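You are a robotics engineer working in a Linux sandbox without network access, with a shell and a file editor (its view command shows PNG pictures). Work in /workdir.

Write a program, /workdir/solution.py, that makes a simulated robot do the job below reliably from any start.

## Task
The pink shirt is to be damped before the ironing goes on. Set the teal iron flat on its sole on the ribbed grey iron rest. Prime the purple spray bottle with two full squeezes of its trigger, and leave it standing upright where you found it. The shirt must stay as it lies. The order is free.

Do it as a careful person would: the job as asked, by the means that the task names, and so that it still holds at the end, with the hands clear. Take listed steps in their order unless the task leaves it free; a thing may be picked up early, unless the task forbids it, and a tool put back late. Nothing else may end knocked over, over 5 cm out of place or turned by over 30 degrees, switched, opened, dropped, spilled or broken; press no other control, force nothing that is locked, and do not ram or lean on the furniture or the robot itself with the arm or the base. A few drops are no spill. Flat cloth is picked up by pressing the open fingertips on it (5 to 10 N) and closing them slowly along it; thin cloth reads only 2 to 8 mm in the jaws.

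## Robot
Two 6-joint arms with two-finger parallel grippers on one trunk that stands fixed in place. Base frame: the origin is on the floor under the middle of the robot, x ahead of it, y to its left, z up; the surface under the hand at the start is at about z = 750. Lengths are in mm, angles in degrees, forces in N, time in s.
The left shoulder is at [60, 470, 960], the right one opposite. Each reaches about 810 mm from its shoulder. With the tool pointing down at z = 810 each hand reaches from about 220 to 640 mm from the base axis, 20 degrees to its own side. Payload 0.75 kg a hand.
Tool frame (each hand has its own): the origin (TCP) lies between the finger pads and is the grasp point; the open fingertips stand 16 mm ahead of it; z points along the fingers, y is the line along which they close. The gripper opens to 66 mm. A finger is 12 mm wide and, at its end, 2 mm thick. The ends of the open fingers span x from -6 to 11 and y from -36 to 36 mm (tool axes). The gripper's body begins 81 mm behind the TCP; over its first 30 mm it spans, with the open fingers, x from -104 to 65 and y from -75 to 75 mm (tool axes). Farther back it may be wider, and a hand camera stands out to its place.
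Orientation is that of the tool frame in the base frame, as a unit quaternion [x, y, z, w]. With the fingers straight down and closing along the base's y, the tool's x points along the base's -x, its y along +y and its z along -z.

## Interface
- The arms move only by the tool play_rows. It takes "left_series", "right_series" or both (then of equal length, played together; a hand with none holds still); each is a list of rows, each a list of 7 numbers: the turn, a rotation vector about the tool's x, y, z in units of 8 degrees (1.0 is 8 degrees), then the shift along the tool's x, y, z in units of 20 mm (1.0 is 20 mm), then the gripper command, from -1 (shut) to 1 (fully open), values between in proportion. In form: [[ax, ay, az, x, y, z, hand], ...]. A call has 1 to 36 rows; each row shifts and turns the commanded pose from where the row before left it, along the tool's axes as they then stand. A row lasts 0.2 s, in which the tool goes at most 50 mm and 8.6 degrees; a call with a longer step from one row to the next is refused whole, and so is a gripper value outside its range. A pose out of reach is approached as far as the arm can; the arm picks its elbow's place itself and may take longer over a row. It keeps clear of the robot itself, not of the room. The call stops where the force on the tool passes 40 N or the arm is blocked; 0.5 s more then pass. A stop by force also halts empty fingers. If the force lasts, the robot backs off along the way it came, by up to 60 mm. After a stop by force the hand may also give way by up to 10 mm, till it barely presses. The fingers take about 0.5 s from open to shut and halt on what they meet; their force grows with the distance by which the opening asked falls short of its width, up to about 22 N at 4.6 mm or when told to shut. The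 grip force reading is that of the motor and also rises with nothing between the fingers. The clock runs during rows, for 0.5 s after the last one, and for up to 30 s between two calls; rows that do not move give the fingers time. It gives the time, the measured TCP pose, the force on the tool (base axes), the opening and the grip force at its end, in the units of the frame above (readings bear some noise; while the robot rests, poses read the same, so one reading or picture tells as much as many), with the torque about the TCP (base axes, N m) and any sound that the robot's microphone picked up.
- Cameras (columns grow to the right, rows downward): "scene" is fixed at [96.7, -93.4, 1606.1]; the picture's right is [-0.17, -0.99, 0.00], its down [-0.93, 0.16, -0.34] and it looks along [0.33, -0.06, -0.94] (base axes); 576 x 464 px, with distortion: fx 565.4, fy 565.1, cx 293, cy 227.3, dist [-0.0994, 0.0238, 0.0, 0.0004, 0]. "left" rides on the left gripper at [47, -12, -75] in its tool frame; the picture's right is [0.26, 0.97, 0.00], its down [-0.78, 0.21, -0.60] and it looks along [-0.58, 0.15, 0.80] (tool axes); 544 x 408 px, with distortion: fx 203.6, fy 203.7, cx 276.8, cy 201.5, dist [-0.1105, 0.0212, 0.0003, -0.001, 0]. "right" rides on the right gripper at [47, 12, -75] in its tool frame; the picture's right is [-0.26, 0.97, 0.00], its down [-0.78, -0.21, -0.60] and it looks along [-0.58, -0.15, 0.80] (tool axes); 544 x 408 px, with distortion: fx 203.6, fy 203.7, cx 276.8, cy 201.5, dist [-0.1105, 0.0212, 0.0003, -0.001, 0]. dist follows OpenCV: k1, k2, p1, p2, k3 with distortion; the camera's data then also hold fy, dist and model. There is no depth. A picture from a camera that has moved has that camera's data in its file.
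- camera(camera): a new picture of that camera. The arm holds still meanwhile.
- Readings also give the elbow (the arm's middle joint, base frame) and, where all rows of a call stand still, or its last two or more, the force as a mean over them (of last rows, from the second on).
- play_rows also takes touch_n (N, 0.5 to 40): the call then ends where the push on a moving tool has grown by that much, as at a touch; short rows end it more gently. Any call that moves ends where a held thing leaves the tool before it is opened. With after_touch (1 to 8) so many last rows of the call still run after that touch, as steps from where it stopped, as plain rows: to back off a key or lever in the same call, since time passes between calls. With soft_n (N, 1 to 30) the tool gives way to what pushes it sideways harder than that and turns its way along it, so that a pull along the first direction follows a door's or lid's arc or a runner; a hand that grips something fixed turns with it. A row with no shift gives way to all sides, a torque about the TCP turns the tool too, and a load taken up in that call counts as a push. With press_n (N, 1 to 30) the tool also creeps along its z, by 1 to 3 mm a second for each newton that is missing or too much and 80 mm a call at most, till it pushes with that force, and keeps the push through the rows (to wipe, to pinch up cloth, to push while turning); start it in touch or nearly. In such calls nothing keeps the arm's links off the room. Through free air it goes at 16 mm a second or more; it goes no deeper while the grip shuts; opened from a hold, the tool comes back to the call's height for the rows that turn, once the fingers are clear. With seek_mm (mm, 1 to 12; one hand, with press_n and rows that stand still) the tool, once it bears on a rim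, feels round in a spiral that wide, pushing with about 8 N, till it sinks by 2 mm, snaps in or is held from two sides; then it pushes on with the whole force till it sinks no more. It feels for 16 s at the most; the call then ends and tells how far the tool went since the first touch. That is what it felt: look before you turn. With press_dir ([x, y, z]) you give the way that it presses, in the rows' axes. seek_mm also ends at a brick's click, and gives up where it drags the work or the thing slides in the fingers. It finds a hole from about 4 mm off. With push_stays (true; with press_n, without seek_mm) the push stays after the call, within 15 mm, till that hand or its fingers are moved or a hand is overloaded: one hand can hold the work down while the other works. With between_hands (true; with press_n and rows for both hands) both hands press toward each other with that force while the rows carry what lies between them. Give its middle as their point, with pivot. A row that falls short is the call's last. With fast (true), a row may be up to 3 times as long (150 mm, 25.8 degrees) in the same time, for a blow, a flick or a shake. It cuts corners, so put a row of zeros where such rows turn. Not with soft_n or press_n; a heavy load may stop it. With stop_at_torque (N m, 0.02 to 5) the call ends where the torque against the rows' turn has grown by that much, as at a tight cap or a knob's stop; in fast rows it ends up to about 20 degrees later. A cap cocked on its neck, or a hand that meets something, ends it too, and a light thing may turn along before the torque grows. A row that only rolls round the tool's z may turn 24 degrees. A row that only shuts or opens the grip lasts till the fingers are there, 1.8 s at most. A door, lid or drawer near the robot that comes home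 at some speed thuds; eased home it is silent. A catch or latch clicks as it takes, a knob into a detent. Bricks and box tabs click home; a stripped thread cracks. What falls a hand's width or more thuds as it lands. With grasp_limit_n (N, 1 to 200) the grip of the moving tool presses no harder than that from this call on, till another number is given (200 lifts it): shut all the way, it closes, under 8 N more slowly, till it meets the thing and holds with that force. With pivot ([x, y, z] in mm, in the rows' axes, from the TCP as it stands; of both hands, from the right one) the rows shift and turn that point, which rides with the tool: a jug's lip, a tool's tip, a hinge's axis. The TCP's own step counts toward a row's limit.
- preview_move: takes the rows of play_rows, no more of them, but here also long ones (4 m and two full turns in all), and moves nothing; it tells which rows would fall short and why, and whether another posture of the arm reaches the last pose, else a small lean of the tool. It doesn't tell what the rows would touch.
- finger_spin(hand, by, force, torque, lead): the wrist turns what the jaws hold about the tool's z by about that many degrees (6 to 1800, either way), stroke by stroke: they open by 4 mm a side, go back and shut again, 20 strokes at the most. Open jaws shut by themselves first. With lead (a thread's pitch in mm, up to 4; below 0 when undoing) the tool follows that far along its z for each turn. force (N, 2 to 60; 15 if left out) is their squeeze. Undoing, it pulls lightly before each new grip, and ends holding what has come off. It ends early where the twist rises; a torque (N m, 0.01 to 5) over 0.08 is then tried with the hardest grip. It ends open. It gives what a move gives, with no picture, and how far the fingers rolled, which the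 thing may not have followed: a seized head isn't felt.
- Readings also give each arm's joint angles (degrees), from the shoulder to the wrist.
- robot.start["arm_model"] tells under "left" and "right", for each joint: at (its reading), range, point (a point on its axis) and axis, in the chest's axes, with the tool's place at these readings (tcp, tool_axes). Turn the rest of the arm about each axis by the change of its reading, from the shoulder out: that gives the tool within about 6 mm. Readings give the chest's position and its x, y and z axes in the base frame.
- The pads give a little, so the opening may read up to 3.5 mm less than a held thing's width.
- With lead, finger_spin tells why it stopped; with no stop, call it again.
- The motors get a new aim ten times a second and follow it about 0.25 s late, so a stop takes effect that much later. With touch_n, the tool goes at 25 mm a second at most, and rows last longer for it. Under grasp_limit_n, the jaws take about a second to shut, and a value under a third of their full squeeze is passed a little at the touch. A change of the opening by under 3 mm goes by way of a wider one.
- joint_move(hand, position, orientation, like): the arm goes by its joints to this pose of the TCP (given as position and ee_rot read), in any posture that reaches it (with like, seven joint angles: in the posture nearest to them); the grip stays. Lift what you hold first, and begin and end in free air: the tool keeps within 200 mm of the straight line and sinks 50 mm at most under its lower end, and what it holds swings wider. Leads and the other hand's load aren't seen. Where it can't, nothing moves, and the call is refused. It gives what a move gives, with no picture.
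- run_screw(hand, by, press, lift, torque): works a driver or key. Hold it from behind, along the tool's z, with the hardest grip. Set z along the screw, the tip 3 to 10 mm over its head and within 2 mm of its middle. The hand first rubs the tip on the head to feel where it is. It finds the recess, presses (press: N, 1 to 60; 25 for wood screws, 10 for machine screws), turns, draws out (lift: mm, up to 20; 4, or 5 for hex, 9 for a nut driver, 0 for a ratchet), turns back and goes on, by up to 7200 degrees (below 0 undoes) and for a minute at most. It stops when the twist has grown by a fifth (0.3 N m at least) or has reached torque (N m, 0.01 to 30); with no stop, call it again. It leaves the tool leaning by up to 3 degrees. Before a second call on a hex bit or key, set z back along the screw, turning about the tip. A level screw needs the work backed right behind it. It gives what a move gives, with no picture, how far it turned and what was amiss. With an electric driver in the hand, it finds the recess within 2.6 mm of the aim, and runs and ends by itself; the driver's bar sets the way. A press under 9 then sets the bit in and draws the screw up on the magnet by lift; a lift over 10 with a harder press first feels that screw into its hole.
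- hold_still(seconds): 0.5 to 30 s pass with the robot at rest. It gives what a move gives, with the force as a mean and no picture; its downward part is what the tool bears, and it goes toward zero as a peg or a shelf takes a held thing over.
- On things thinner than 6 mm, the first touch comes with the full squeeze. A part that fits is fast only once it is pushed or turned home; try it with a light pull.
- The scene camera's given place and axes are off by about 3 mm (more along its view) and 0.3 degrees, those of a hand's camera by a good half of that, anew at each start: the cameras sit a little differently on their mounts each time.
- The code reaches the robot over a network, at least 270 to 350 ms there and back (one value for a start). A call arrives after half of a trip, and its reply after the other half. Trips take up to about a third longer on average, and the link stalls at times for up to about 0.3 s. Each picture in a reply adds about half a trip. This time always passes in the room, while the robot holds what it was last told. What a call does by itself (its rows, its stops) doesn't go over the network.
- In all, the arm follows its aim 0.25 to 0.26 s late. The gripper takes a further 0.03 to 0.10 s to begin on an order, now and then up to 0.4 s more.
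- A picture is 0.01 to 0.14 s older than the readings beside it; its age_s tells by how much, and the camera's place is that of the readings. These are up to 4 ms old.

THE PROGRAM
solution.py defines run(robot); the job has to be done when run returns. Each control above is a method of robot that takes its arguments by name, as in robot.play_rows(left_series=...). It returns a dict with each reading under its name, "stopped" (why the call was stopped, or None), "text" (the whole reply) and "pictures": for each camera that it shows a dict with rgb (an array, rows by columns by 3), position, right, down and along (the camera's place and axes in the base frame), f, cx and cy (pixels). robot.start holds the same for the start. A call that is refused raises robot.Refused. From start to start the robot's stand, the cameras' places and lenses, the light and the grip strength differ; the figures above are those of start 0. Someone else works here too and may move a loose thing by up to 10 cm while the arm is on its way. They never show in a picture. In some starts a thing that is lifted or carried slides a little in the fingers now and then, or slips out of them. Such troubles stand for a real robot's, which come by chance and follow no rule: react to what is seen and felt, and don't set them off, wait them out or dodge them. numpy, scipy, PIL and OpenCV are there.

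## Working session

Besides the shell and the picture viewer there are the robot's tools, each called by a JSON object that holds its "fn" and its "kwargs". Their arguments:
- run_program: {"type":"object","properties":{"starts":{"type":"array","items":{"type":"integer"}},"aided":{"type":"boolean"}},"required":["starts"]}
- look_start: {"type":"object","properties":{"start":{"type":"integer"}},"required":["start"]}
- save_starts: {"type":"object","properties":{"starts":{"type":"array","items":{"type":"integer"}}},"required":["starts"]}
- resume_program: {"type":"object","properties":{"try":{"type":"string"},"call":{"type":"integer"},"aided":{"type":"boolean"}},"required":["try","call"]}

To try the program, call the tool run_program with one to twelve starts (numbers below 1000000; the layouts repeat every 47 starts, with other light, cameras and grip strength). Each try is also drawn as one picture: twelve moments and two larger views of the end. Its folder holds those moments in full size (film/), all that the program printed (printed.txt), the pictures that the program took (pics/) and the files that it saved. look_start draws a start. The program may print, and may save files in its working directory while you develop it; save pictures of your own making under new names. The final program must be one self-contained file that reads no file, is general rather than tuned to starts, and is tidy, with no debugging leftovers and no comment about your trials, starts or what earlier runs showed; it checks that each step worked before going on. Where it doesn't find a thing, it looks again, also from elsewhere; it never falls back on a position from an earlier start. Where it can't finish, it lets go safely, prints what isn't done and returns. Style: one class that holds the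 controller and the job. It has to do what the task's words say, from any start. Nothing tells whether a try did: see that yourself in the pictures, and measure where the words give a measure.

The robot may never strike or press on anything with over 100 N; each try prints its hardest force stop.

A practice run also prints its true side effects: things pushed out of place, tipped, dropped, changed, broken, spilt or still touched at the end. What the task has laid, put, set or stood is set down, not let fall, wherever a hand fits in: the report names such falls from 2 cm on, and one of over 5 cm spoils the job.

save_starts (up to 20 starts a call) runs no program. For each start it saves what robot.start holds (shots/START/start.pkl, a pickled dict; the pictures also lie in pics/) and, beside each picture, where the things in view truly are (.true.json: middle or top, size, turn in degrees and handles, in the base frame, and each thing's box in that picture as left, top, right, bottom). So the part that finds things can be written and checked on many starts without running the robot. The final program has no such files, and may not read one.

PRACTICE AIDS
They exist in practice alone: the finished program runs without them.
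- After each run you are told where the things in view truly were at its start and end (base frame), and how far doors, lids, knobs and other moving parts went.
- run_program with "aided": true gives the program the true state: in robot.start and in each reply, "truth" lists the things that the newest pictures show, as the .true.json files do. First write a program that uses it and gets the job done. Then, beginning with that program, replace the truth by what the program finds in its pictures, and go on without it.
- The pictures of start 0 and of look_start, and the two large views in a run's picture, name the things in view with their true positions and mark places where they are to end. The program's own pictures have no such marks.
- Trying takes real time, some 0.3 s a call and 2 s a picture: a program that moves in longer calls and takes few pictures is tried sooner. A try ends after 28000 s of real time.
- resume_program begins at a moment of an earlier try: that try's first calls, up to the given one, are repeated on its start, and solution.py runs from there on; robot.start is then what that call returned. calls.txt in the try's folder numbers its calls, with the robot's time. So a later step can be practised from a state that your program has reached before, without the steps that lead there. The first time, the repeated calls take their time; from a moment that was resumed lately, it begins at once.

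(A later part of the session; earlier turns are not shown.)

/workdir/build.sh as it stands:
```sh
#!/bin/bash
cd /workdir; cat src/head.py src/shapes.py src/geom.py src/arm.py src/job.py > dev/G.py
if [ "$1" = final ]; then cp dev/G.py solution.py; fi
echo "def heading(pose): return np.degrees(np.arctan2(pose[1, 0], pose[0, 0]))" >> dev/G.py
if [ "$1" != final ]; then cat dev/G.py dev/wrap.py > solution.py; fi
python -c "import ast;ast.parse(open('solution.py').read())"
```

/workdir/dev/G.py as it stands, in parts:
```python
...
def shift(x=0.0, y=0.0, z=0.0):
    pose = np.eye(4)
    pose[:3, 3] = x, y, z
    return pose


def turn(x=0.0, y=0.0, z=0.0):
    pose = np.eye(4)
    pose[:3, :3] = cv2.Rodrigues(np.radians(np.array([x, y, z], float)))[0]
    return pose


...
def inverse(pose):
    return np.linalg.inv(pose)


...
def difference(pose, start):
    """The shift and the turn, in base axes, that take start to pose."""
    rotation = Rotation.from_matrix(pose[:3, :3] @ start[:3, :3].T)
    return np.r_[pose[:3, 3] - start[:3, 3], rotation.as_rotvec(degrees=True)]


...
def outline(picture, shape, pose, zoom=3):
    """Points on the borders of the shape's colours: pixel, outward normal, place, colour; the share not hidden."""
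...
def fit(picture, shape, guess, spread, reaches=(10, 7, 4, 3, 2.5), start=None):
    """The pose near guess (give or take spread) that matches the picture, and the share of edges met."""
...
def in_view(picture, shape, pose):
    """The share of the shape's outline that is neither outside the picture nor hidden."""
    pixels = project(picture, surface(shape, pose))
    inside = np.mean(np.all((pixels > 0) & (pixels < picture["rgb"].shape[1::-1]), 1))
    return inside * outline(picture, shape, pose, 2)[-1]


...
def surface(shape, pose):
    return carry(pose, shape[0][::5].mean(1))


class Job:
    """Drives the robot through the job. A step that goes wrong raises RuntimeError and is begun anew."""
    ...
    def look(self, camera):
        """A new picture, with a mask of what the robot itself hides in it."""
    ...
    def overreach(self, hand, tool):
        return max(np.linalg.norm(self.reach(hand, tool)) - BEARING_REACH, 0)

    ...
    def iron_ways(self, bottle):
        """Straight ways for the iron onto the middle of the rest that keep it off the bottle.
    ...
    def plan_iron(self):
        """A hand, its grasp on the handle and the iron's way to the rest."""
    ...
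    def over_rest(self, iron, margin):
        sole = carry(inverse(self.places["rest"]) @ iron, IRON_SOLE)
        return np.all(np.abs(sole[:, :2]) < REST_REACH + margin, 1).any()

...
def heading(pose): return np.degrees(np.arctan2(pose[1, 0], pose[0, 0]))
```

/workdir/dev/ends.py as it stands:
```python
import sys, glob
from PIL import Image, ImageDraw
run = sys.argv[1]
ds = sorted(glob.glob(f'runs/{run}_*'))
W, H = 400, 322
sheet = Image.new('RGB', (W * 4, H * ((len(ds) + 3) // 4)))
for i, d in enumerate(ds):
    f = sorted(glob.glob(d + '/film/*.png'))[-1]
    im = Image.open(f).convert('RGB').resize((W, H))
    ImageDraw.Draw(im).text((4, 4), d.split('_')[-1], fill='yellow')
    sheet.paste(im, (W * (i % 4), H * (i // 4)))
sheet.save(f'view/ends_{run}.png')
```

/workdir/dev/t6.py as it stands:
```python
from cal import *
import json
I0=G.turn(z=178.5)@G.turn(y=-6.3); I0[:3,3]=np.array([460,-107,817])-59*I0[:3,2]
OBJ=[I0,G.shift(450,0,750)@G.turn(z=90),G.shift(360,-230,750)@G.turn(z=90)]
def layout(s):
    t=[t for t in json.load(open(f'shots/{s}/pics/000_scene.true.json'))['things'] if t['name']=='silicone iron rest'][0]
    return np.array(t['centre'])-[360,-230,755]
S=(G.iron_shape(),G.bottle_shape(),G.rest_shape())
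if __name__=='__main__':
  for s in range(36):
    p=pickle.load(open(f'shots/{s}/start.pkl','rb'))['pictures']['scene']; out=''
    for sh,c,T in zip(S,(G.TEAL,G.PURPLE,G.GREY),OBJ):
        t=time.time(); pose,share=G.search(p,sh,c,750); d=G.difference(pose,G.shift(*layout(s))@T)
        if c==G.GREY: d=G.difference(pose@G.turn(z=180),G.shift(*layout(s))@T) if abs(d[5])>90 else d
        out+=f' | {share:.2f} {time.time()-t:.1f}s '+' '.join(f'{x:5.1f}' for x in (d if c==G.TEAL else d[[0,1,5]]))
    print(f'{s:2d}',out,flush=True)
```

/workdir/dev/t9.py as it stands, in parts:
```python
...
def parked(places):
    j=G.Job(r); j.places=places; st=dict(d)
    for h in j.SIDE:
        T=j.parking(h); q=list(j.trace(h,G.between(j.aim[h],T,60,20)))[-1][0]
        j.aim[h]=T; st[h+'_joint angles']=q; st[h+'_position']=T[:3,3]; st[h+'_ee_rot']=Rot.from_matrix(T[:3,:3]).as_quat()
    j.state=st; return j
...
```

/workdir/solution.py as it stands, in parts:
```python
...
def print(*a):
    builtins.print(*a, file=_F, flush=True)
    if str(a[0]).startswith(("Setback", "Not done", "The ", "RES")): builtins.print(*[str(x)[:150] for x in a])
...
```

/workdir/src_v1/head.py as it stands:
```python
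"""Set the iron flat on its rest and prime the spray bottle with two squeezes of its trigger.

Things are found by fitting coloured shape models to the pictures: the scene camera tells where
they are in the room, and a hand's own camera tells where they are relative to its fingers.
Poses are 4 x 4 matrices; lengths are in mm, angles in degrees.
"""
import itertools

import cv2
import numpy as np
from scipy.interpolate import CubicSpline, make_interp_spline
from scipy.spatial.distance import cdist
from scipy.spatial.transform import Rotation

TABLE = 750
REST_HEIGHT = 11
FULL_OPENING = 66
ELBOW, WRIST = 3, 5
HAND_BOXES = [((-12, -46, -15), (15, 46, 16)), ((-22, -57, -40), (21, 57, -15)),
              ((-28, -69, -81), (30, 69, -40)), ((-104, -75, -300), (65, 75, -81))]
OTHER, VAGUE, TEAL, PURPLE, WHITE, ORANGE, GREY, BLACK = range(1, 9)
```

```bash
cd /workdir && cat dev/t19.py; cat src/shapes.py | head -60
```

```text
import sys
from t9 import *
from multiprocessing import Pool
from scipy.spatial.distance import cdist
def one(i):
    rng=np.random.default_rng(i); s=i%6; which=('iron','bottle','iron','bottle','rest')[(i//6)%5]
    L=G.shift(*layout(s))
    while True:
        P=dict(zip(('iron','bottle','rest'),[L@T for T in OBJ]))
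        a=rng.uniform(0,2*np.pi); d=rng.uniform(30,100)*np.array([np.cos(a),np.sin(a)])
        P[which]=G.shift(*d)@P[which]@G.turn(z=rng.uniform(-15,15))
        j=parked(P)
        if which!='bottle' and not j.over_rest(P['iron'],0): P['iron']=G.shift(*P['iron'][:2,3],750)@G.turn(z=G.heading(P['iron']))
        sf={n:G.surface(j.shapes[n],P[n]) for n in P}
        if cdist(sf['iron'][:,:2],sf['bottle'][:,:2]).min()>10 and cdist(sf['rest'][:,:2],sf['bottle'][:,:2]).min()>10 and sf['rest'][:,0].min()>L[0,3]+280 and P['iron'][0,3]>L[0,3]+400: break
    res=f'{i} L{layout(s)[:2]} {which} {d.round()}'; t=time.time()
    try:
        out=j.plan_iron(); res+=f" {out[0]} {Rot.from_matrix((out[1]@G.inverse(j.DOWN))[:3,:3]).as_euler('XYZ',degrees=True).round()} goal {G.heading(out[2][-1]):.0f} over {j.overreach(out[0],P['iron']@out[1]):.0f}"
        j.places['iron']=out[2][-1]
    except RuntimeError as e: res+=f' IRON FAIL ways {len(list(j.iron_ways(sf["bottle"])))}'
    try: res+=f' {j.plan_bottle()}'
    except RuntimeError as e: res+=' BOTTLE FAIL'
    return res+f' {time.time()-t:.0f}s'
for r in Pool(2).imap(one,eval(sys.argv[1])): print(r,flush=True)
# A loft is the left half of a part, as curves of (x, y, z) points, with the colour between each
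# curve and the next. The iron's x runs to its nose, the bottle's to its nozzle; z is up from the foot.
IRON_BODY = [
    [(-78, 0, 0), (-35, 0, 0), (10, 0, 0), (55, 0, 0), (90, 0, 0), (120, 0, 0)],
    [(-78, 47, 0), (-35, 51, 0), (10, 49, 0), (55, 37, 0), (90, 20, 0), (120, 0, 0)],
    [(-78, 49, 6), (-35, 53, 7), (10, 49, 5), (55, 37, 4), (92, 20, 5), (122, 0, 6)],
    [(-78, 51, 12), (-35, 53, 15), (11, 51, 16), (55, 40, 17), (91, 24, 17), (123, 0, 18)],
    [(-78, 50, 16), (-35, 53, 19), (10, 48, 27), (53, 35, 29), (85, 20, 31), (113, 0, 32)],
    [(-78, 47, 20), (-35, 48, 27), (9, 39, 32), (48, 26, 35), (72, 14, 37), (92, 0, 36)],
    [(-78, 44, 45), (-35, 40, 46), (10, 30, 46), (45, 26, 48), (69, 21, 49), (85, 0, 48)],
    [(-78, 0, 54), (-35, 0, 54), (10, 0, 54), (45, 0, 54), (68, 0, 54), (84, 0, 54)],
]
IRON_SOLE = [(x, y * side, z) for x, y, z in IRON_BODY[1] for side in (1, -1)]
IRON_HANDLE = [
    [(-118, 0, 90), (-80, 0, 88), (-30, 0, 91), (15, 0, 88), (45, 0, 81), (62, 0, 76), (72, 0, 75)],
    [(-118, 12, 90), (-80, 12, 91), (-30, 12, 94), (15, 13, 91), (45, 14, 83), (62, 10, 77), (72, 0, 76)],
    [(-118, 20, 93), (-80, 17, 101), (-30, 15, 104), (15, 17, 102), (46, 18, 94), (64, 12, 82), (71, 0, 79)],
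    [(-118, 18, 98), (-80, 15, 110), (-30, 14, 111), (15, 16, 108), (46, 16, 101), (64, 13, 87), (70, 0, 82)],
    [(-118, 10, 104), (-80, 9, 113), (-30, 10, 114), (15, 12, 112), (45, 10, 106), (63, 9, 93), (70, 0, 84)],
    [(-118, 0, 105), (-80, 0, 114), (-30, 0, 117), (15, 0, 115), (46, 0, 108), (63, 0, 95), (70, 0, 86)],
]
IRON_POST = [
    [(32, 0, 52), (30, 0, 82)], [(38, 24, 48), (34, 15, 82)],
    [(66, 14, 48), (60, 12, 77)], [(87, 0, 48), (73, 0, 75)],
]
IRON_REAR = [
    [(-116, 0, 15), (-78, 0, 15)], [(-116, 46, 15), (-78, 48, 18)], [(-116, 39, 48), (-78, 44, 46)],
    [(-114, 19, 93), (-78, 15, 92)], [(-114, 0, 92), (-78, 0, 92)],
]
IRON_HEEL = [
    [(-122, 0, 11), (-116, 0, 11)], [(-124, 50, 13), (-115, 49, 12)], [(-123, 41, 49), (-113, 40, 48)],
    [(-124, 19, 98), (-116, 20, 99)], [(-124, 0, 97), (-116, 0, 97)],
]
IRON_CORD_GUARD = [
    [(-122, 0, 94), (-168, 0, 88)], [(-122, 6, 100), (-168, 4, 92)], [(-122, 0, 106), (-168, 0, 96)],
]
HEAT_DIAL = [(-21 + 20 * np.cos(angle), 20 * np.sin(angle), 64) for angle in np.arange(0, 6, 0.5)]
# A lathe is a stack of rounded rings, each (z, half length, half width, squareness).
BOTTLE_BODY = [(0, 39, 25, 2.6), (8, 40, 26, 3), (62, 40.5, 26, 3), (80, 40, 25, 2.9), (103, 29.5, 19.5, 2.7),
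               (123, 19, 16.5, 2.4), (139, 13.2, 13.2, 2), (161, 13, 13, 2)]
BOTTLE_COLLAR = [(161, 16.3, 16.3, 2), (180, 16, 16, 2)]
BOTTLE_STEM = [(180, 9.7, 9.7, 2), (192, 9.2, 9.2, 2)]
# A slab is a row of cuts through a flat part, each two (x, z) points and the half width.
BOTTLE_HEAD = [((-38.5, 183), (-39.5, 185.5), 11.3), ((-32.5, 180.5), (-32, 208), 11.3),
               ((-25.5, 185), (-29, 215), 11.3), ((-15.5, 191), (-20.5, 220), 11.3),
               ((13.5, 193), (12.5, 221.5), 11.3), ((45, 202.5), (44.5, 222.5), 11.3)]
BOTTLE_NOZZLE = [((44, 204.5), (44, 219), 7.7), ((59, 204.5), (59, 219), 7.7)]
BOTTLE_TRIGGER = [((39, 151), (43.6, 151.5), 6.4), ((40.3, 170.5), (48.6, 170.7), 6.4), ((33, 199), (41, 200), 6.4)]
REST_SLAB = [((-125, 0), (-125, 11), 65), ((125, 0), (125, 11), 65)]
# One finger of the shut gripper in tool axes, as cuts of four corners from the tip backward.
FINGER = [
    [(-1.4, 0, 15.6), (8.6, 0, 15.6), (8.4, 2.3, 15.6), (-1.4, 2, 15.6)],
    [(-21.6, 5.4, -42), (19.1, 5.1, -42), (20.5, 25, -42), (-10, 22, -42)],
    [(-26, 6.5, -56), (29, 6.5, -56), (29, 32, -56), (-12, 32, -56)],
    [(-20, 7, -66), (24, 7, -66), (24, 36, -66), (-12, 36, -66)],
    [(-14, 7, -80), (22, 7, -80), (22, 36, -80), (-12, 36, -80)],
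]
```

```bash
cd /workdir && cp dev/final_v1.py solution.py && cp -r src src_v4 && cat dev/t9.py | head -50; nproc; cd dev && cat > t30.py <<'EOF'
import pickle, sys, numpy as np, cv2
import G
for run in sys.argv[1:]:
    LOG = pickle.load(open(f'../runs/{run}/log.pkl', 'rb')); EV = pickle.load(open(f'../runs/{run}/ev.pkl', 'rb'))
    print(run, [(i, l[0], l[1]) for i, l in enumerate(LOG[:6])])
EOF
python t30.py 033_start3001
```

```text
from t6 import *
class R:
    Refused=RuntimeError
    def preview_move(s,**k): return {'text':''}
d=pickle.load(open('shots/6/start.pkl','rb')); r=R(); r.start=d
def parked(places):
    j=G.Job(r); j.places=places; st=dict(d)
    for h in j.SIDE:
        T=j.parking(h); q=list(j.trace(h,G.between(j.aim[h],T,60,20)))[-1][0]
        j.aim[h]=T; st[h+'_joint angles']=q; st[h+'_position']=T[:3,3]; st[h+'_ee_rot']=Rot.from_matrix(T[:3,:3]).as_quat()
    j.state=st; return j
if __name__=='__main__':
  for s in range(6):
    L=G.shift(*layout(s)); j=parked(dict(zip(('iron','bottle','rest'),[L@T for T in OBJ])))
    t=time.time(); out=j.plan_iron(); t=time.time()-t
    tools=[p@out[1] for p in out[2]]; Q=np.array([q for q,_ in j.trace(out[0],G.through([j.pose(out[0]),tools[0]],60,20)+tools[1:])])[-len(tools):]
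    b=G.surface(j.shapes['bottle'],j.places['bottle'])
    print(layout(s),out[0],Rot.from_matrix((out[1]@G.inverse(j.DOWN))[:3,:3]).as_euler('XYZ',degrees=True),len(out[2]),round(G.heading(out[2][-1])),'t',round(t,1),'clear',round(min(G.hand_clearance(t,b,56) for t in tools)))
    print('   sh',Q[:,1].round(),'el',Q[:,3].round(),'wr',Q[:,5].round(),'over',np.round([j.overreach(out[0],t) for t in tools]))
    j.places['iron']=out[2][-1]; print('    ',j.plan_bottle())
2
033_start3001 [(0, 'overviews<survey<_stale_survey', 'scene'), (1, 'take_iron<move_iron', 'right'), (2, 'take_iron<move_iron', 'right'), (3, 'take_iron<move_iron', 'right'), (4, 'check_unmoved<take_iron<move_iron', 'scene'), (5, 'check_grasp<take_iron<move_iron', 'right')]
```

```bash
cd /workdir/dev && timeout 560 python t19.py "range(60)" > t19_v1.txt; grep -c . t19_v1.txt; grep FAIL t19_v1.txt
```

```text
0Traceback (most recent call last):
  File "/workdir/dev/t19.py", line 2, in <module>
    from t9 import *
  File "/workdir/dev/t9.py", line 5, in <module>
    d=pickle.load(open('shots/6/start.pkl','rb')); r=R(); r.start=d
                  ~~~~^^^^^^^^^^^^^^^^^^^^^^^^^^
FileNotFoundError: [Errno 2] No such file or directory: 'shots/6/start.pkl'
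```

```bash
cd /workdir && cat dev/t6.py | head -20; (timeout 560 python dev/t19.py "range(60)" > dev/t19_v1.txt); grep -c . dev/t19_v1.txt; grep FAIL dev/t19_v1.txt
```

```text
from cal import *
import json
I0=G.turn(z=178.5)@G.turn(y=-6.3); I0[:3,3]=np.array([460,-107,817])-59*I0[:3,2]
OBJ=[I0,G.shift(450,0,750)@G.turn(z=90),G.shift(360,-230,750)@G.turn(z=90)]
def layout(s):
    t=[t for t in json.load(open(f'shots/{s}/pics/000_scene.true.json'))['things'] if t['name']=='silicone iron rest'][0]
    return np.array(t['centre'])-[360,-230,755]
S=(G.iron_shape(),G.bottle_shape(),G.rest_shape())
if __name__=='__main__':
  for s in range(36):
    p=pickle.load(open(f'shots/{s}/start.pkl','rb'))['pictures']['scene']; out=''
    for sh,c,T in zip(S,(G.TEAL,G.PURPLE,G.GREY),OBJ):
        t=time.time(); pose,share=G.search(p,sh,c,750); d=G.difference(pose,G.shift(*layout(s))@T)
        if c==G.GREY: d=G.difference(pose@G.turn(z=180),G.shift(*layout(s))@T) if abs(d[5])>90 else d
        out+=f' | {share:.2f} {time.time()-t:.1f}s '+' '.join(f'{x:5.1f}' for x in (d if c==G.TEAL else d[[0,1,5]]))
    print(f'{s:2d}',out,flush=True)
60
```

```bash
cd /workdir && cat dev/t19_v1.txt | cut -c1-130 | awk 'NR%3==0'; cat > dev/t30.py <<'EOF'
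from t9 import *
import sys, cv2
for run, name, step in (('033_start3001', 'rest', (-9.1, -90.8)), ('033_start3011', 'rest', (36.1, -90.7)), ('033_start3010', 'rest', (22.3, -92))):
    LOG = pickle.load(open(f'runs/{run}/log.pkl', 'rb')); EV = pickle.load(open(f'runs/{run}/ev.pkl', 'rb'))
    place = [e[3][0] for e in EV if e[0] == 0][-1]
    j = G.Job(r); j.state = LOG[4][3]
    class Q:
        def camera(s, camera): return LOG[4][2]
    j.robot = Q(); pic = j.look('scene'); shape = j.shapes['rest']
    for P in (place, G.shift(*step) @ place):
        pose, share = G.fit(pic, shape, P, G.STANDING)
        print(run, round(share, 2), G.difference(pose, P)[[0, 1, 5]].round(), round(G.in_view(pic, shape, P), 2))
    im = pic['rgb'].copy(); im[pic['hidden'] > 0] = im[pic['hidden'] > 0] // 2 + np.array([100, 0, 0], np.uint8)
    for x, y in G.outline(pic, shape, P)[0].astype(int): cv2.circle(im, (int(x), int(y)), 1, (255, 255, 0), -1)
    cv2.imwrite(f'view/stale_{run}.png', im[..., ::-1])
cv2.imwrite('view/stale.png', np.hstack([cv2.resize(cv2.imread(f'view/stale_033_start{s}.png'), (520, 420)) for s in (3001, 3011, 3010)]))
EOF
python dev/t30.py
```

```text
2 L[100.  50.] iron [-38. -58.] right [-35.  35.   0.] goal 90 over 32 ('left', 1, 0) 1s
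5 L[ 50. 100.] iron [ 29. -81.] right [-35.  35.   0.] goal 90 over 62 ('left', 1, 0) 1s
8 L[100.  50.] bottle [-46.  88.] right [-35.  40.   0.] goal 90 over 90 ('left', 1, 0) 1s
11 L[ 50. 100.] bottle [45. 47.] right [-40.  35.   0.] goal 90 over 84 ('left', 1, 0) 1s
14 L[100.  50.] iron [ 27. -48.] right [-35.  40.   0.] goal 90 over 85 ('left', 1, 0) 1s
17 L[ 50. 100.] iron [ 23. -34.] right [-40.  35.   0.] goal 90 over 79 ('left', 1, 0) 1s
20 L[100.  50.] bottle [-12.  61.] right [-35.  40.   0.] goal 90 over 90 ('left', 1, 0) 1s
23 L[ 50. 100.] bottle [57. 50.] right [-40.  35.   0.] goal 90 over 84 ('left', 1, 0) 1s
26 L[100.  50.] rest [29. 58.] right [-40.  25.   0.] goal 85 over 108 ('left', 1, 0) 5s
29 L[ 50. 100.] rest [62. 20.] right [-40.  30.   0.] goal 91 over 90 ('left', 1, 0) 5s
32 L[100.  50.] iron [ 75. -16.] right [-35.  45.  -0.] goal 90 over 135 ('left', 1, 0) 19s
35 L[ 50. 100.] iron [ 35. -12.] right [-40.  25.   0.] goal 90 over 111 ('left', 1, 0) 7s
38 L[100.  50.] bottle [-47.   4.] right [-40.  35.   0.] goal 90 over 89 ('left', 1, 0) 1s
41 L[ 50. 100.] bottle [-72.  -5.] right [-40.  20.   0.] goal 90 over 108 ('left', 1, 0) 8s
44 L[100.  50.] iron [41. -8.] right [-30.  45.   0.] goal 90 over 116 ('left', 1, 0) 8s
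47 L[ 50. 100.] iron [ -4. -83.] right [-35.  35.   0.] goal 90 over 34 ('left', 1, 0) 1s
50 L[100.  50.] bottle [63. 27.] right [-35.  40.   0.] goal 90 over 90 ('left', 1, 0) 1s
53 L[ 50. 100.] bottle [80.  6.] right [-40.  35.   0.] goal 90 over 84 ('left', 1, 0) 1s
56 L[100.  50.] rest [-2. 32.] right [-40.  35.   0.] goal 93 over 89 ('left', 1, 0) 1s
59 L[ 50. 100.] rest [98.  4.] right [-40.  20.   0.] goal 78 over 108 ('left', 1, 0) 5s
033_start3001 0.96 [ 0. -3.  0.] 0.4
033_start3001 0.86 [9. 0. 0.] 0.26
033_start3011 1.0 [ 1. -2.  0.] 0.27
033_start3011 0.0 [0. 0. 0.] 0.2
033_start3010 1.0 [-1.  1. -1.] 0.2
033_start3010 0.0 [0. 0. 0.] 0.44
```

View /workdir/view/stale.png

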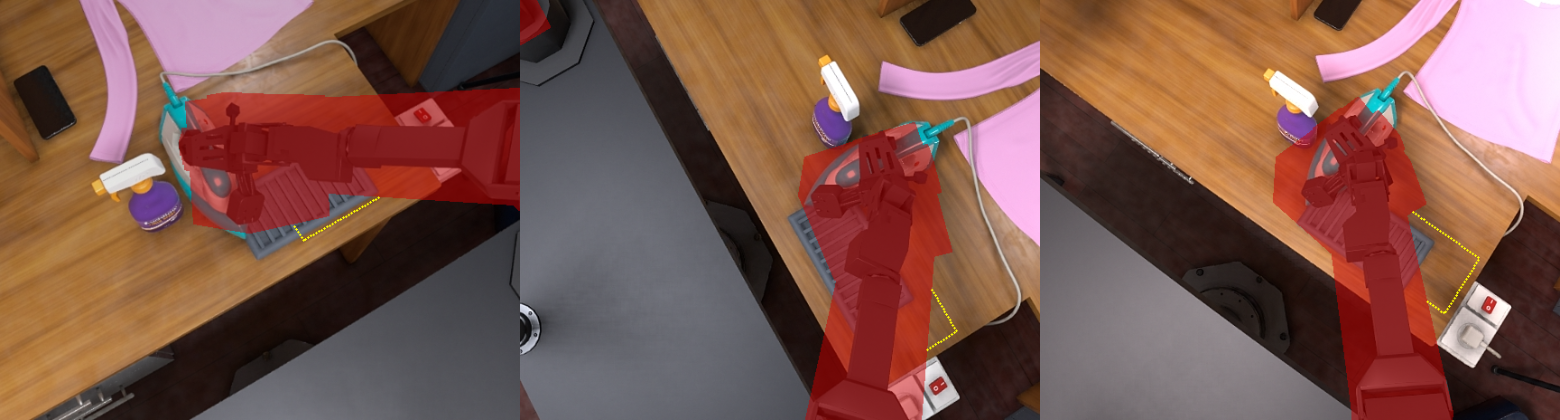

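```bash
cd /workdir && grep -E "search|PREVIEW|PLAN|RES|Setback" runs/033_start3004/log.txt | head -12 | cut -c1-200; cat > dev/t31.py <<'EOF'
from t9 import *
from scipy.spatial.distance import cdist
from multiprocessing import Pool
def one(a):
    lay, d = a
    L = G.shift(*lay); P = dict(zip(('iron', 'bottle', 'rest'), [L @ T for T in OBJ])); P['iron'] = G.shift(*d) @ P['iron']
    j = parked(P)
    if not j.over_rest(P['iron'], 0): P['iron'] = G.shift(*P['iron'][:2, 3], 750) @ G.turn(z=G.heading(P['iron']))
    b = G.surface(j.shapes['bottle'], P['bottle']); t = time.time()
    res = f"{lay} {d} gap {cdist(G.surface(j.shapes['iron'], P['iron']), b).min():.0f} ways {len(list(j.iron_ways(b)))}"
    try:
        out = j.plan_iron(); res += f" {out[0]} {Rot.from_matrix((out[1]@G.inverse(j.DOWN))[:3,:3]).as_euler('XYZ',degrees=True).round()} goal {G.heading(out[2][-1]):.0f} over {j.overreach(out[0], P['iron'] @ out[1]):.0f}"
    except RuntimeError: res += ' FAIL'
    return res + f' {time.time() - t:.0f}s'
for x in Pool(2).imap(one, [(l, d) for l in ((50, 100), (100, 100), (0, 0)) for d in ((71, 22), (40, 22), (95, 0), (70, 0), (0, 15), (70, -50))]): print(x, flush=True)
EOF
timeout 550 python dev/t31.py
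```

```text
   search 3 [510.4  -6.  756.3] yaw 178.6 tilt 5.7 share 0.87
   search 4 [505.   99.8 750. ] yaw 90.1 tilt 0.0 share 0.81
   search 7 [ 416.4 -127.6  750. ] yaw 90.1 tilt 0.0 share 0.75
RES stale iron [70.8 21.8]
Setback: found no way to carry the iron to its rest
   search 3 [510.3  -6.  756.5] yaw 178.6 tilt 5.8 share 0.87
   search 4 [505.   99.8 750. ] yaw 90.0 tilt 0.0 share 0.82
   search 7 [ 416.4 -127.6  750. ] yaw 90.1 tilt 0.0 share 0.75
PREVIEW every row is in reach
PLAN right [-40.  35.   0.] 9 [ 416.4 -132.6  761. ] yaw 90.1 tilt 0.0
   search 3 [ 426.3 -142.4  757.8] yaw 90.0 tilt 0.2 share 0.87
   search 4 [505.1 100.  750. ] yaw 90.0 tilt 0.0 share 0.83
(50, 100) (71, 22) gap 11 ways 1 right [-40.  35.   0.] goal 90 over 132 15s
(50, 100) (40, 22) gap 6 ways 2 right [-40.  30.   0.] goal 90 over 116 13s
(50, 100) (95, 0) gap 39 ways 1 right [-40.  35.   0.] goal 90 over 136 20s
(50, 100) (70, 0) gap 32 ways 1 right [-35.  35.   0.] goal 90 over 125 14s
(50, 100) (0, 15) gap 5 ways 2 right [-40.  35.   0.] goal 90 over 94 5s
(50, 100) (70, -50) gap 79 ways 2 right [-40.  40.   0.] goal 90 over 98 9s
(100, 100) (71, 22) gap 11 ways 1 FAIL 27s
(100, 100) (40, 22) gap 6 ways 2 FAIL 37s
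(100, 100) (95, 0) gap 39 ways 1 FAIL 33s
(100, 100) (70, 0) gap 32 ways 1 FAIL 29s
(100, 100) (0, 15) gap 5 ways 2 right [-40.  35.   0.] goal 90 over 131 9s
(100, 100) (70, -50) gap 79 ways 2 right [-40.  40.   0.] goal 90 over 139 27s
(0, 0) (71, 22) gap 11 ways 1 right [-35.  10.   0.] goal 90 over 91 15s
(0, 0) (40, 22) gap 6 ways 2 right [-30.  10.  -0.] goal 90 over 74 12s
(0, 0) (95, 0) gap 39 ways 1 right [-30.  30.  -0.] goal 90 over 59 9s
(0, 0) (70, 0) gap 32 ways 1 right [-30.  45.   0.] goal 90 over 17 1s
(0, 0) (0, 15) gap 5 ways 2 right [-35.   5.   0.] goal 90 over 70 1s
(0, 0) (70, -50) gap 79 ways 2 right [-25.  40.   0.] goal 90 over 22 1s
```

```bash
cd /workdir && ./build.sh final && md5sum solution.py dev/final_v1.py && grep -c -E "open\(|pickle|truth|stale" solution.py
```

```text
95909445cdd04cd4c841a3ad04d81492  solution.py
95909445cdd04cd4c841a3ad04d81492  dev/final_v1.py
0
```

{"fn": "run_program", "kwargs": {"starts": [5301,16402,27503,38604,49705,60806,171907,283008,394109,505210,616311,927412]}}

```text
start 5301: the program ran to its end; ended at 295 s after 147 calls; force stops 0; side effects: none; picture: runs/034_start5301/film.png
truly, at the start (base frame, mm): iron middle [510.0, -57.0, 817.0], turned 179.0 degrees; silicone iron rest middle [410.0, -180.0, 755.0], turned -90.0 degrees; linen spray trigger middle [500.0, 89.0, 930.0], turned to -0.0 degrees (shut 0.0, open 20.0); linen spray middle [500.0, 58.0, 862.0], turned -90.0 degrees; iron plug middle [360.0, -470.0, 755.0], turned 0.0 degrees; socket switch middle [432.0, -463.0, 752.0], turned to 12.0 degrees (shut -12.0, open 12.0); cord guard middle [652.0, -60.0, 842.0], turned to -10.0 degrees (shut -10.0, open 100.0)
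truly, at the end (base frame, mm): iron middle [409.0, -185.0, 820.0], turned 91.0 degrees; silicone iron rest middle [409.0, -180.0, 755.0], turned -90.0 degrees; linen spray trigger middle [500.0, 96.0, 930.0], turned to -0.0 degrees (shut 0.0, open 20.0); cord guard middle [411.0, -323.0, 860.0], turned to -9.3 degrees (shut -10.0, open 100.0); iron plug middle [360.0, -470.0, 755.0], turned 0.0 degrees; socket switch middle [432.0, -463.0, 752.0], turned to 12.0 degrees (shut -12.0, open 12.0); heat dial middle [410.0, -200.0, 822.0], turned to 0.0 degrees (shut 0.0, open 270.0)
truly, parts that move: linen spray trigger turns from 0 (shut) to 20 (open) degrees: -0 at the start, -0 to 20 on the way, -0 at the end; socket switch turns from -12 (shut) to 12 (open) degrees: 12 at the start, 12 to 12 on the way, 12 at the end; cord guard turns from -10 (shut) to 100 (open) degrees: -10 at the start, -10 to -5.9 on the way, -9.3 at the end; heat dial turns from 0 (shut) to 270 (open) degrees: 0 at the start, 0 to 0 on the way, 0 at the end
Setback: stopped in row 6 (right hand): the held thing left the tool; the commanded pose is now the measured one
Setback: stopped in row 1 (right hand): the held thing left the tool; the commanded pose is now the measured one

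start 16402: the program ran to its end; ended at 149 s after 76 calls; force stops 0; side effects: none; picture: runs/034_start16402/film.png
truly, at the start (base frame, mm): iron middle [510.0, -7.0, 817.0], turned 179.0 degrees; silicone iron rest middle [410.0, -130.0, 755.0], turned -90.0 degrees; linen spray trigger middle [500.0, 139.0, 930.0], turned to -0.0 degrees (shut 0.0, open 20.0); linen spray middle [500.0, 108.0, 862.0], turned -90.0 degrees; heat dial middle [525.0, -7.0, 817.0], turned to 0.0 degrees (shut 0.0, open 270.0); iron plug middle [360.0, -420.0, 755.0], turned 0.0 degrees; socket switch middle [432.0, -413.0, 752.0], turned to 12.0 degrees (shut -12.0, open 12.0); cord guard middle [652.0, -10.0, 842.0], turned to -10.0 degrees (shut -10.0, open 100.0)
truly, at the end (base frame, mm): iron middle [409.0, -128.0, 820.0], turned 90.0 degrees; silicone iron rest middle [410.0, -130.0, 755.0], turned -90.0 degrees; linen spray trigger middle [499.0, 147.0, 930.0], turned to -0.0 degrees (shut 0.0, open 20.0); cord guard middle [409.0, -267.0, 862.0], turned to -6.1 degrees (shut -10.0, open 100.0); iron plug middle [360.0, -420.0, 755.0], turned 0.0 degrees; socket switch middle [432.0, -413.0, 752.0], turned to 12.0 degrees (shut -12.0, open 12.0)
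truly, parts that move: linen spray trigger turns from 0 (shut) to 20 (open) degrees: -0 at the start, -0 to 20 on the way, -0 at the end; heat dial turns from 0 (shut) to 270 (open) degrees: 0 at the start, 0 to 0 on the way, 0 at the end; socket switch turns from -12 (shut) to 12 (open) degrees: 12 at the start, 12 to 12 on the way, 12 at the end; cord guard turns from -10 (shut) to 100 (open) degrees: -10 at the start, -10 to -5 on the way, -6.1 at the end

start 27503: the program ran to its end; ended at 162 s after 79 calls; force stops 0; side effects: none; picture: runs/034_start27503/film.png
truly, at the start (base frame, mm): iron middle [560.0, -57.0, 817.0], turned 179.0 degrees; silicone iron rest middle [460.0, -180.0, 755.0], turned -90.0 degrees; linen spray trigger middle [550.0, 89.0, 930.0], turned to -0.0 degrees (shut 0.0, open 20.0); linen spray middle [550.0, 58.0, 862.0], turned -90.0 degrees; iron plug middle [410.0, -470.0, 755.0], turned 0.0 degrees; socket switch middle [482.0, -463.0, 752.0], turned to 12.0 degrees (shut -12.0, open 12.0); heat dial middle [575.0, -57.0, 817.0], turned to 0.0 degrees (shut 0.0, open 270.0); cord guard middle [702.0, -60.0, 842.0], turned to -10.0 degrees (shut -10.0, open 100.0); iron cord middle [596.0, -409.0, 616.0]
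truly, at the end (base frame, mm): iron middle [469.0, -186.0, 820.0], turned 88.0 degrees; silicone iron rest middle [459.0, -180.0, 755.0], turned -90.0 degrees; linen spray trigger middle [544.0, 92.0, 930.0], turned to -0.0 degrees (shut 0.0, open 20.0); cord guard middle [465.0, -325.0, 862.0], turned to -5.6 degrees (shut -10.0, open 100.0); iron plug middle [410.0, -470.0, 755.0], turned 0.0 degrees; socket switch middle [482.0, -463.0, 752.0], turned to 12.0 degrees (shut -12.0, open 12.0); heat dial middle [469.0, -201.0, 822.0], turned to 0.0 degrees (shut 0.0, open 270.0)
truly, parts that move: linen spray trigger turns from 0 (shut) to 20 (open) degrees: -0 at the start, -0 to 20 on the way, -0 at the end; socket switch turns from -12 (shut) to 12 (open) degrees: 12 at the start, 12 to 12 on the way, 12 at the end; heat dial turns from 0 (shut) to 270 (open) degrees: 0 at the start, 0 to 0 on the way, 0 at the end; cord guard turns from -10 (shut) to 100 (open) degrees: -10 at the start, -10 to -4.7 on the way, -5.6 at the end

start 38604: the program ran to its end; ended at 136 s after 69 calls; force stops 0; side effects: none; picture: runs/034_start38604/film.png
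truly, at the start (base frame, mm): iron middle [510.0, -7.0, 817.0], turned 179.0 degrees; silicone iron rest middle [410.0, -130.0, 755.0], turned -90.0 degrees; linen spray trigger middle [500.0, 139.0, 930.0], turned to -0.0 degrees (shut 0.0, open 20.0); linen spray middle [500.0, 108.0, 862.0], turned -90.0 degrees; heat dial middle [525.0, -7.0, 817.0], turned to 0.0 degrees (shut 0.0, open 270.0); cord guard middle [652.0, -10.0, 842.0], turned to -10.0 degrees (shut -10.0, open 100.0); iron plug middle [360.0, -420.0, 755.0], turned 0.0 degrees
truly, at the end (base frame, mm): iron middle [407.0, -137.0, 820.0], turned 91.0 degrees; silicone iron rest middle [410.0, -130.0, 755.0], turned -90.0 degrees; linen spray trigger middle [499.0, 142.0, 930.0], turned to -0.0 degrees (shut 0.0, open 20.0); cord guard middle [409.0, -276.0, 862.0], turned to -5.6 degrees (shut -10.0, open 100.0); iron plug middle [360.0, -420.0, 755.0], turned 0.0 degrees; socket switch middle [432.0, -413.0, 752.0], turned to 12.0 degrees (shut -12.0, open 12.0); heat dial middle [407.0, -152.0, 822.0], turned to 0.0 degrees (shut 0.0, open 270.0)
truly, parts that move: linen spray trigger turns from 0 (shut) to 20 (open) degrees: -0 at the start, -0 to 20 on the way, -0 at the end; heat dial turns from 0 (shut) to 270 (open) degrees: 0 at the start, 0 to 0 on the way, 0 at the end; cord guard turns from -10 (shut) to 100 (open) degrees: -10 at the start, -10 to -4.9 on the way, -5.6 at the end; socket switch turns from -12 (shut) to 12 (open) degrees: 12 at the start, 12 to 12 on the way, 12 at the end

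start 49705: the program ran to its end; ended at 139 s after 72 calls; force stops 0; side effects: none; picture: runs/034_start49705/film.png
truly, at the start (base frame, mm): iron middle [560.0, -57.0, 817.0], turned 179.0 degrees; silicone iron rest middle [460.0, -180.0, 755.0], turned -90.0 degrees; linen spray trigger middle [550.0, 89.0, 930.0], turned to -0.0 degrees (shut 0.0, open 20.0); linen spray middle [550.0, 58.0, 862.0], turned -90.0 degrees; heat dial middle [575.0, -57.0, 817.0], turned to 0.0 degrees (shut 0.0, open 270.0); iron plug middle [410.0, -470.0, 755.0], turned 0.0 degrees; socket switch middle [482.0, -463.0, 752.0], turned to 12.0 degrees (shut -12.0, open 12.0); cord guard middle [702.0, -60.0, 842.0], turned to -10.0 degrees (shut -10.0, open 100.0)
truly, at the end (base frame, mm): iron middle [460.0, -184.0, 820.0], turned 89.0 degrees; silicone iron rest middle [460.0, -180.0, 755.0], turned -90.0 degrees; linen spray trigger middle [545.0, 103.0, 930.0], turned to -0.0 degrees (shut 0.0, open 20.0); cord guard middle [457.0, -323.0, 862.0], turned to -6.5 degrees (shut -10.0, open 100.0); iron plug middle [410.0, -470.0, 755.0], turned 0.0 degrees; socket switch middle [482.0, -463.0, 752.0], turned to 12.0 degrees (shut -12.0, open 12.0); heat dial middle [460.0, -199.0, 822.0], turned to 0.0 degrees (shut 0.0, open 270.0)
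truly, parts that move: linen spray trigger turns from 0 (shut) to 20 (open) degrees: -0 at the start, -0 to 20 on the way, -0 at the end; heat dial turns from 0 (shut) to 270 (open) degrees: 0 at the start, 0 to 0 on the way, 0 at the end; socket switch turns from -12 (shut) to 12 (open) degrees: 12 at the start, 12 to 12 on the way, 12 at the end; cord guard turns from -10 (shut) to 100 (open) degrees: -10 at the start, -10 to -5.9 on the way, -6.5 at the end

start 60806: the program ran to its end; ended at 146 s after 73 calls; force stops 0; side effects: none; picture: runs/034_start60806/film.png
truly, at the start (base frame, mm): iron middle [560.0, -57.0, 817.0], turned 179.0 degrees; silicone iron rest middle [460.0, -180.0, 755.0], turned -90.0 degrees; linen spray trigger middle [550.0, 89.0, 930.0], turned to -0.0 degrees (shut 0.0, open 20.0); linen spray middle [550.0, 58.0, 862.0], turned -90.0 degrees; heat dial middle [575.0, -57.0, 817.0], turned to 0.0 degrees (shut 0.0, open 270.0); iron plug middle [410.0, -470.0, 755.0], turned 0.0 degrees; cord guard middle [702.0, -60.0, 842.0], turned to -10.0 degrees (shut -10.0, open 100.0)
truly, at the end (base frame, mm): iron middle [444.0, -179.0, 820.0], turned 92.0 degrees; silicone iron rest middle [460.0, -180.0, 755.0], turned -90.0 degrees; linen spray trigger middle [549.0, 101.0, 930.0], turned to -0.0 degrees (shut 0.0, open 20.0); cord guard middle [448.0, -318.0, 863.0], turned to -4.3 degrees (shut -10.0, open 100.0); iron plug middle [410.0, -470.0, 755.0], turned 0.0 degrees; socket switch middle [482.0, -463.0, 752.0], turned to 12.0 degrees (shut -12.0, open 12.0); heat dial middle [445.0, -194.0, 822.0], turned to 0.0 degrees (shut 0.0, open 270.0)
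truly, parts that move: linen spray trigger turns from 0 (shut) to 20 (open) degrees: -0 at the start, -0 to 20 on the way, -0 at the end; heat dial turns from 0 (shut) to 270 (open) degrees: 0 at the start, 0 to 0 on the way, 0 at the end; cord guard turns from -10 (shut) to 100 (open) degrees: -10 at the start, -10 to -4.3 on the way, -4.3 at the end; socket switch turns from -12 (shut) to 12 (open) degrees: 12 at the start, 12 to 12 on the way, 12 at the end

start 171907: the program ran to its end; ended at 182 s after 93 calls; force stops 0; side effects: none; picture: runs/034_start171907/film.png
truly, at the start (base frame, mm): iron middle [510.0, -57.0, 817.0], turned 179.0 degrees; silicone iron rest middle [410.0, -180.0, 755.0], turned -90.0 degrees; linen spray trigger middle [500.0, 89.0, 930.0], turned to -0.0 degrees (shut 0.0, open 20.0); linen spray middle [500.0, 58.0, 862.0], turned -90.0 degrees; heat dial middle [525.0, -57.0, 817.0], turned to 0.0 degrees (shut 0.0, open 270.0); iron plug middle [360.0, -470.0, 755.0], turned 0.0 degrees; socket switch middle [432.0, -463.0, 752.0], turned to 12.0 degrees (shut -12.0, open 12.0); cord guard middle [652.0, -60.0, 842.0], turned to -10.0 degrees (shut -10.0, open 100.0); iron cord middle [546.0, -409.0, 616.0]
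truly, at the end (base frame, mm): iron middle [411.0, -189.0, 820.0], turned 90.0 degrees; silicone iron rest middle [409.0, -181.0, 755.0], turned -90.0 degrees; linen spray trigger middle [499.0, 93.0, 930.0], turned to -0.0 degrees (shut 0.0, open 20.0); cord guard middle [412.0, -328.0, 862.0], turned to -7.3 degrees (shut -10.0, open 100.0); iron plug middle [360.0, -470.0, 755.0], turned 0.0 degrees; socket switch middle [432.0, -463.0, 752.0], turned to 12.0 degrees (shut -12.0, open 12.0); heat dial middle [411.0, -204.0, 822.0], turned to 0.0 degrees (shut 0.0, open 270.0)
truly, parts that move: linen spray trigger turns from 0 (shut) to 20 (open) degrees: -0 at the start, -0 to 20 on the way, -0 at the end; heat dial turns from 0 (shut) to 270 (open) degrees: 0 at the start, 0 to 0 on the way, 0 at the end; socket switch turns from -12 (shut) to 12 (open) degrees: 12 at the start, 12 to 12 on the way, 12 at the end; cord guard turns from -10 (shut) to 100 (open) degrees: -10 at the start, -10 to -0.5 on the way, -7.3 at the end
Setback: the iron is not where it was expected

start 283008: the program ran to its end; ended at 150 s after 80 calls; force stops 0; side effects: none; picture: runs/034_start283008/film.png
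truly, at the start (base frame, mm): iron middle [460.0, -57.0, 817.0], turned 179.0 degrees; silicone iron rest middle [360.0, -180.0, 755.0], turned -90.0 degrees; linen spray trigger middle [450.0, 89.0, 930.0], turned to -0.0 degrees (shut 0.0, open 20.0); linen spray middle [450.0, 58.0, 862.0], turned -90.0 degrees; heat dial middle [475.0, -57.0, 817.0], turned to 0.0 degrees (shut 0.0, open 270.0); cord guard middle [602.0, -60.0, 842.0], turned to -10.0 degrees (shut -10.0, open 100.0); iron plug middle [310.0, -470.0, 755.0], turned 0.0 degrees; socket switch middle [382.0, -463.0, 752.0], turned to 12.0 degrees (shut -12.0, open 12.0)
truly, at the end (base frame, mm): iron middle [363.0, -188.0, 820.0], turned 91.0 degrees; silicone iron rest middle [360.0, -180.0, 755.0], turned -90.0 degrees; linen spray trigger middle [437.0, 75.0, 930.0], turned to -0.0 degrees (shut 0.0, open 20.0); cord guard middle [366.0, -327.0, 861.0], turned to -8.1 degrees (shut -10.0, open 100.0); iron plug middle [310.0, -470.0, 755.0], turned 0.0 degrees; socket switch middle [382.0, -463.0, 752.0], turned to 12.0 degrees (shut -12.0, open 12.0); heat dial middle [363.0, -203.0, 822.0], turned to 0.0 degrees (shut 0.0, open 270.0)
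truly, parts that move: linen spray trigger turns from 0 (shut) to 20 (open) degrees: -0 at the start, -0 to 20 on the way, -0 at the end; heat dial turns from 0 (shut) to 270 (open) degrees: 0 at the start, 0 to 0 on the way, 0 at the end; cord guard turns from -10 (shut) to 100 (open) degrees: -10 at the start, -10 to -8.1 on the way, -8.1 at the end; socket switch turns from -12 (shut) to 12 (open) degrees: 12 at the start, 12 to 12 on the way, 12 at the end

start 394109: the program ran to its end; ended at 211 s after 107 calls; force stops 0; side effects: none; picture: runs/034_start394109/film.png
truly, at the start (base frame, mm): iron middle [560.0, -57.0, 817.0], turned 179.0 degrees; silicone iron rest middle [460.0, -180.0, 755.0], turned -90.0 degrees; linen spray trigger middle [550.0, 89.0, 930.0], turned to -0.0 degrees (shut 0.0, open 20.0); heat dial middle [575.0, -57.0, 817.0], turned to 0.0 degrees (shut 0.0, open 270.0); linen spray middle [550.0, 58.0, 862.0], turned -90.0 degrees; iron plug middle [410.0, -470.0, 755.0], turned 0.0 degrees; cord guard middle [702.0, -60.0, 842.0], turned to -10.0 degrees (shut -10.0, open 100.0)
truly, at the end (base frame, mm): iron middle [461.0, -186.0, 820.0], turned 91.0 degrees; silicone iron rest middle [459.0, -179.0, 755.0], turned -90.0 degrees; linen spray trigger middle [548.0, 95.0, 930.0], turned to -0.0 degrees (shut 0.0, open 20.0); cord guard middle [463.0, -325.0, 862.0], turned to -6.7 degrees (shut -10.0, open 100.0); iron plug middle [410.0, -470.0, 755.0], turned 0.0 degrees; socket switch middle [482.0, -463.0, 752.0], turned to 12.0 degrees (shut -12.0, open 12.0); heat dial middle [461.0, -201.0, 822.0], turned to 0.0 degrees (shut 0.0, open 270.0)
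truly, parts that move: linen spray trigger turns from 0 (shut) to 20 (open) degrees: -0 at the start, -0 to 20 on the way, -0 at the end; heat dial turns from 0 (shut) to 270 (open) degrees: 0 at the start, 0 to 0 on the way, 0 at the end; cord guard turns from -10 (shut) to 100 (open) degrees: -10 at the start, -10 to -6.3 on the way, -6.7 at the end; socket switch turns from -12 (shut) to 12 (open) degrees: 12 at the start, 12 to 12 on the way, 12 at the end

start 505210: the program ran to its end; ended at 154 s after 72 calls; force stops 0; side effects: none; picture: runs/034_start505210/film.png
truly, at the start (base frame, mm): iron middle [560.0, -7.0, 817.0], turned 179.0 degrees; silicone iron rest middle [460.0, -130.0, 755.0], turned -90.0 degrees; linen spray trigger middle [550.0, 139.0, 930.0], turned to -0.0 degrees (shut 0.0, open 20.0); linen spray middle [550.0, 108.0, 862.0], turned -90.0 degrees; heat dial middle [575.0, -7.0, 817.0], turned to 0.0 degrees (shut 0.0, open 270.0); iron plug middle [410.0, -420.0, 755.0], turned 0.0 degrees; cord guard middle [702.0, -10.0, 842.0], turned to -10.0 degrees (shut -10.0, open 100.0)
truly, at the end (base frame, mm): iron middle [450.0, -136.0, 820.0], turned 93.0 degrees; silicone iron rest middle [460.0, -130.0, 755.0], turned -90.0 degrees; linen spray trigger middle [549.0, 150.0, 930.0], turned to -0.0 degrees (shut 0.0, open 20.0); cord guard middle [457.0, -275.0, 864.0], turned to -3.5 degrees (shut -10.0, open 100.0); iron plug middle [410.0, -420.0, 755.0], turned 0.0 degrees; socket switch middle [482.0, -413.0, 752.0], turned to 12.0 degrees (shut -12.0, open 12.0)
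truly, parts that move: linen spray trigger turns from 0 (shut) to 20 (open) degrees: -0 at the start, -0 to 20 on the way, -0 at the end; heat dial turns from 0 (shut) to 270 (open) degrees: 0 at the start, 0 to 0 on the way, 0 at the end; cord guard turns from -10 (shut) to 100 (open) degrees: -10 at the start, -10 to -2 on the way, -3.5 at the end; socket switch turns from -12 (shut) to 12 (open) degrees: 12 at the start, 12 to 12 on the way, 12 at the end

start 616311: the program ran to its end; ended at 212 s after 112 calls; force stops 0; side effects: none; picture: runs/034_start616311/film.png
truly, at the start (base frame, mm): iron middle [460.0, -107.0, 817.0], turned 179.0 degrees; silicone iron rest middle [360.0, -230.0, 755.0], turned -90.0 degrees; linen spray trigger middle [450.0, 39.0, 930.0], turned to -0.0 degrees (shut 0.0, open 20.0); heat dial middle [475.0, -107.0, 817.0], turned to 0.0 degrees (shut 0.0, open 270.0); linen spray middle [450.0, 8.0, 862.0], turned -90.0 degrees; cord guard middle [602.0, -110.0, 842.0], turned to -10.0 degrees (shut -10.0, open 100.0); socket switch middle [382.0, -513.0, 752.0], turned to 12.0 degrees (shut -12.0, open 12.0); iron plug middle [310.0, -520.0, 755.0], turned 0.0 degrees; iron cord middle [496.0, -459.0, 616.0]
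truly, at the end (base frame, mm): iron middle [361.0, -236.0, 820.0], turned 90.0 degrees; silicone iron rest middle [360.0, -230.0, 755.0], turned -90.0 degrees; linen spray trigger middle [451.0, 40.0, 930.0], turned to -0.0 degrees (shut 0.0, open 20.0); cord guard middle [361.0, -375.0, 861.0], turned to -8.3 degrees (shut -10.0, open 100.0); iron plug middle [310.0, -520.0, 755.0], turned 0.0 degrees; socket switch middle [382.0, -513.0, 752.0], turned to 12.0 degrees (shut -12.0, open 12.0); heat dial middle [361.0, -251.0, 822.0], turned to 0.0 degrees (shut 0.0, open 270.0)
truly, parts that move: linen spray trigger turns from 0 (shut) to 20 (open) degrees: -0 at the start, -0 to 20 on the way, -0 at the end; heat dial turns from 0 (shut) to 270 (open) degrees: 0 at the start, 0 to 0 on the way, 0 at the end; cord guard turns from -10 (shut) to 100 (open) degrees: -10 at the start, -10 to -6.9 on the way, -8.3 at the end; socket switch turns from -12 (shut) to 12 (open) degrees: 12 at the start, 12 to 12 on the way, 12 at the end

start 927412: the program ran to its end; ended at 162 s after 81 calls; force stops 0; side effects: none; picture: runs/034_start927412/film.png
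truly, at the start (base frame, mm): iron middle [560.0, -57.0, 817.0], turned 179.0 degrees; silicone iron rest middle [460.0, -180.0, 755.0], turned -90.0 degrees; linen spray trigger middle [550.0, 89.0, 930.0], turned to -0.0 degrees (shut 0.0, open 20.0); linen spray middle [550.0, 58.0, 862.0], turned -90.0 degrees; heat dial middle [575.0, -57.0, 817.0], turned to 0.0 degrees (shut 0.0, open 270.0); iron plug middle [410.0, -470.0, 755.0], turned 0.0 degrees
truly, at the end (base frame, mm): iron middle [464.0, -186.0, 820.0], turned 88.0 degrees; silicone iron rest middle [460.0, -180.0, 755.0], turned -90.0 degrees; linen spray trigger middle [550.0, 93.0, 930.0], turned to -0.0 degrees (shut 0.0, open 20.0); cord guard middle [460.0, -325.0, 862.0], turned to -6.2 degrees (shut -10.0, open 100.0); iron plug middle [410.0, -470.0, 755.0], turned 0.0 degrees; socket switch middle [482.0, -463.0, 752.0], turned to 12.0 degrees (shut -12.0, open 12.0); heat dial middle [464.0, -201.0, 822.0], turned to 0.0 degrees (shut 0.0, open 270.0)
truly, parts that move: linen spray trigger turns from 0 (shut) to 20 (open) degrees: -0 at the start, -0 to 20 on the way, -0 at the end; heat dial turns from 0 (shut) to 270 (open) degrees: 0 at the start, 0 to 0 on the way, 0 at the end; socket switch turns from -12 (shut) to 12 (open) degrees: 12 at the start, 12 to 12 on the way, 12 at the end; cord guard turns from -10 (shut) to 100 (open) degrees: -10 at the start, -10 to -3.3 on the way, -6.2 at the end
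```

```bash
cd /workdir && python dev/ends.py 034 && for d in runs/034_*; do [ -s $d/printed.txt ] && echo "$d: $(cat $d/printed.txt)"; done; ls runs/034_start171907/pics | tr '\n' ' '; md5sum solution.py
```

```text
runs/034_start171907: Setback: the iron is not where it was expected
runs/034_start5301: Setback: stopped in row 6 (right hand): the held thing left the tool; the commanded pose is now the measured one
Setback: stopped in row 1 (right hand): the held thing left the tool; the commanded pose is now the measured one
000_left.json 000_left.png 000_right.json 000_right.png 000_scene.json 000_scene.png 004_scene.json 004_scene.png 009_right.json 009_right.png 011_right.json 011_right.png 014_right.json 014_right.png 016_scene.json 016_scene.png 018_right.json 018_right.png 021_right.json 021_right.png 032_scene.json 032_scene.png 037_right.json 037_right.png 039_right.json 039_right.png 042_right.json 042_right.png 044_scene.json 044_scene.png 046_right.json 046_right.png 049_right.json 049_right.png 051_right.json 051_right.png 054_right.json 054_right.png 056_right.json 056_right.png 059_right.json 059_right.png 073_scene.json 073_scene.png 077_scene.json 077_scene.png 079_left.json 079_left.png 081_left.json 081_left.png 086_left.json 086_left.png 087_left.json 087_left.png 091_left.json 091_left.png 092_left.json 092_left.png 100_left.json 100_left.png 107_left.json 107_left.png 112_left.json 112_left.png 117_scene.json 117_scene.png 95909445cdd04cd4c841a3ad04d81492  solution.py
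```

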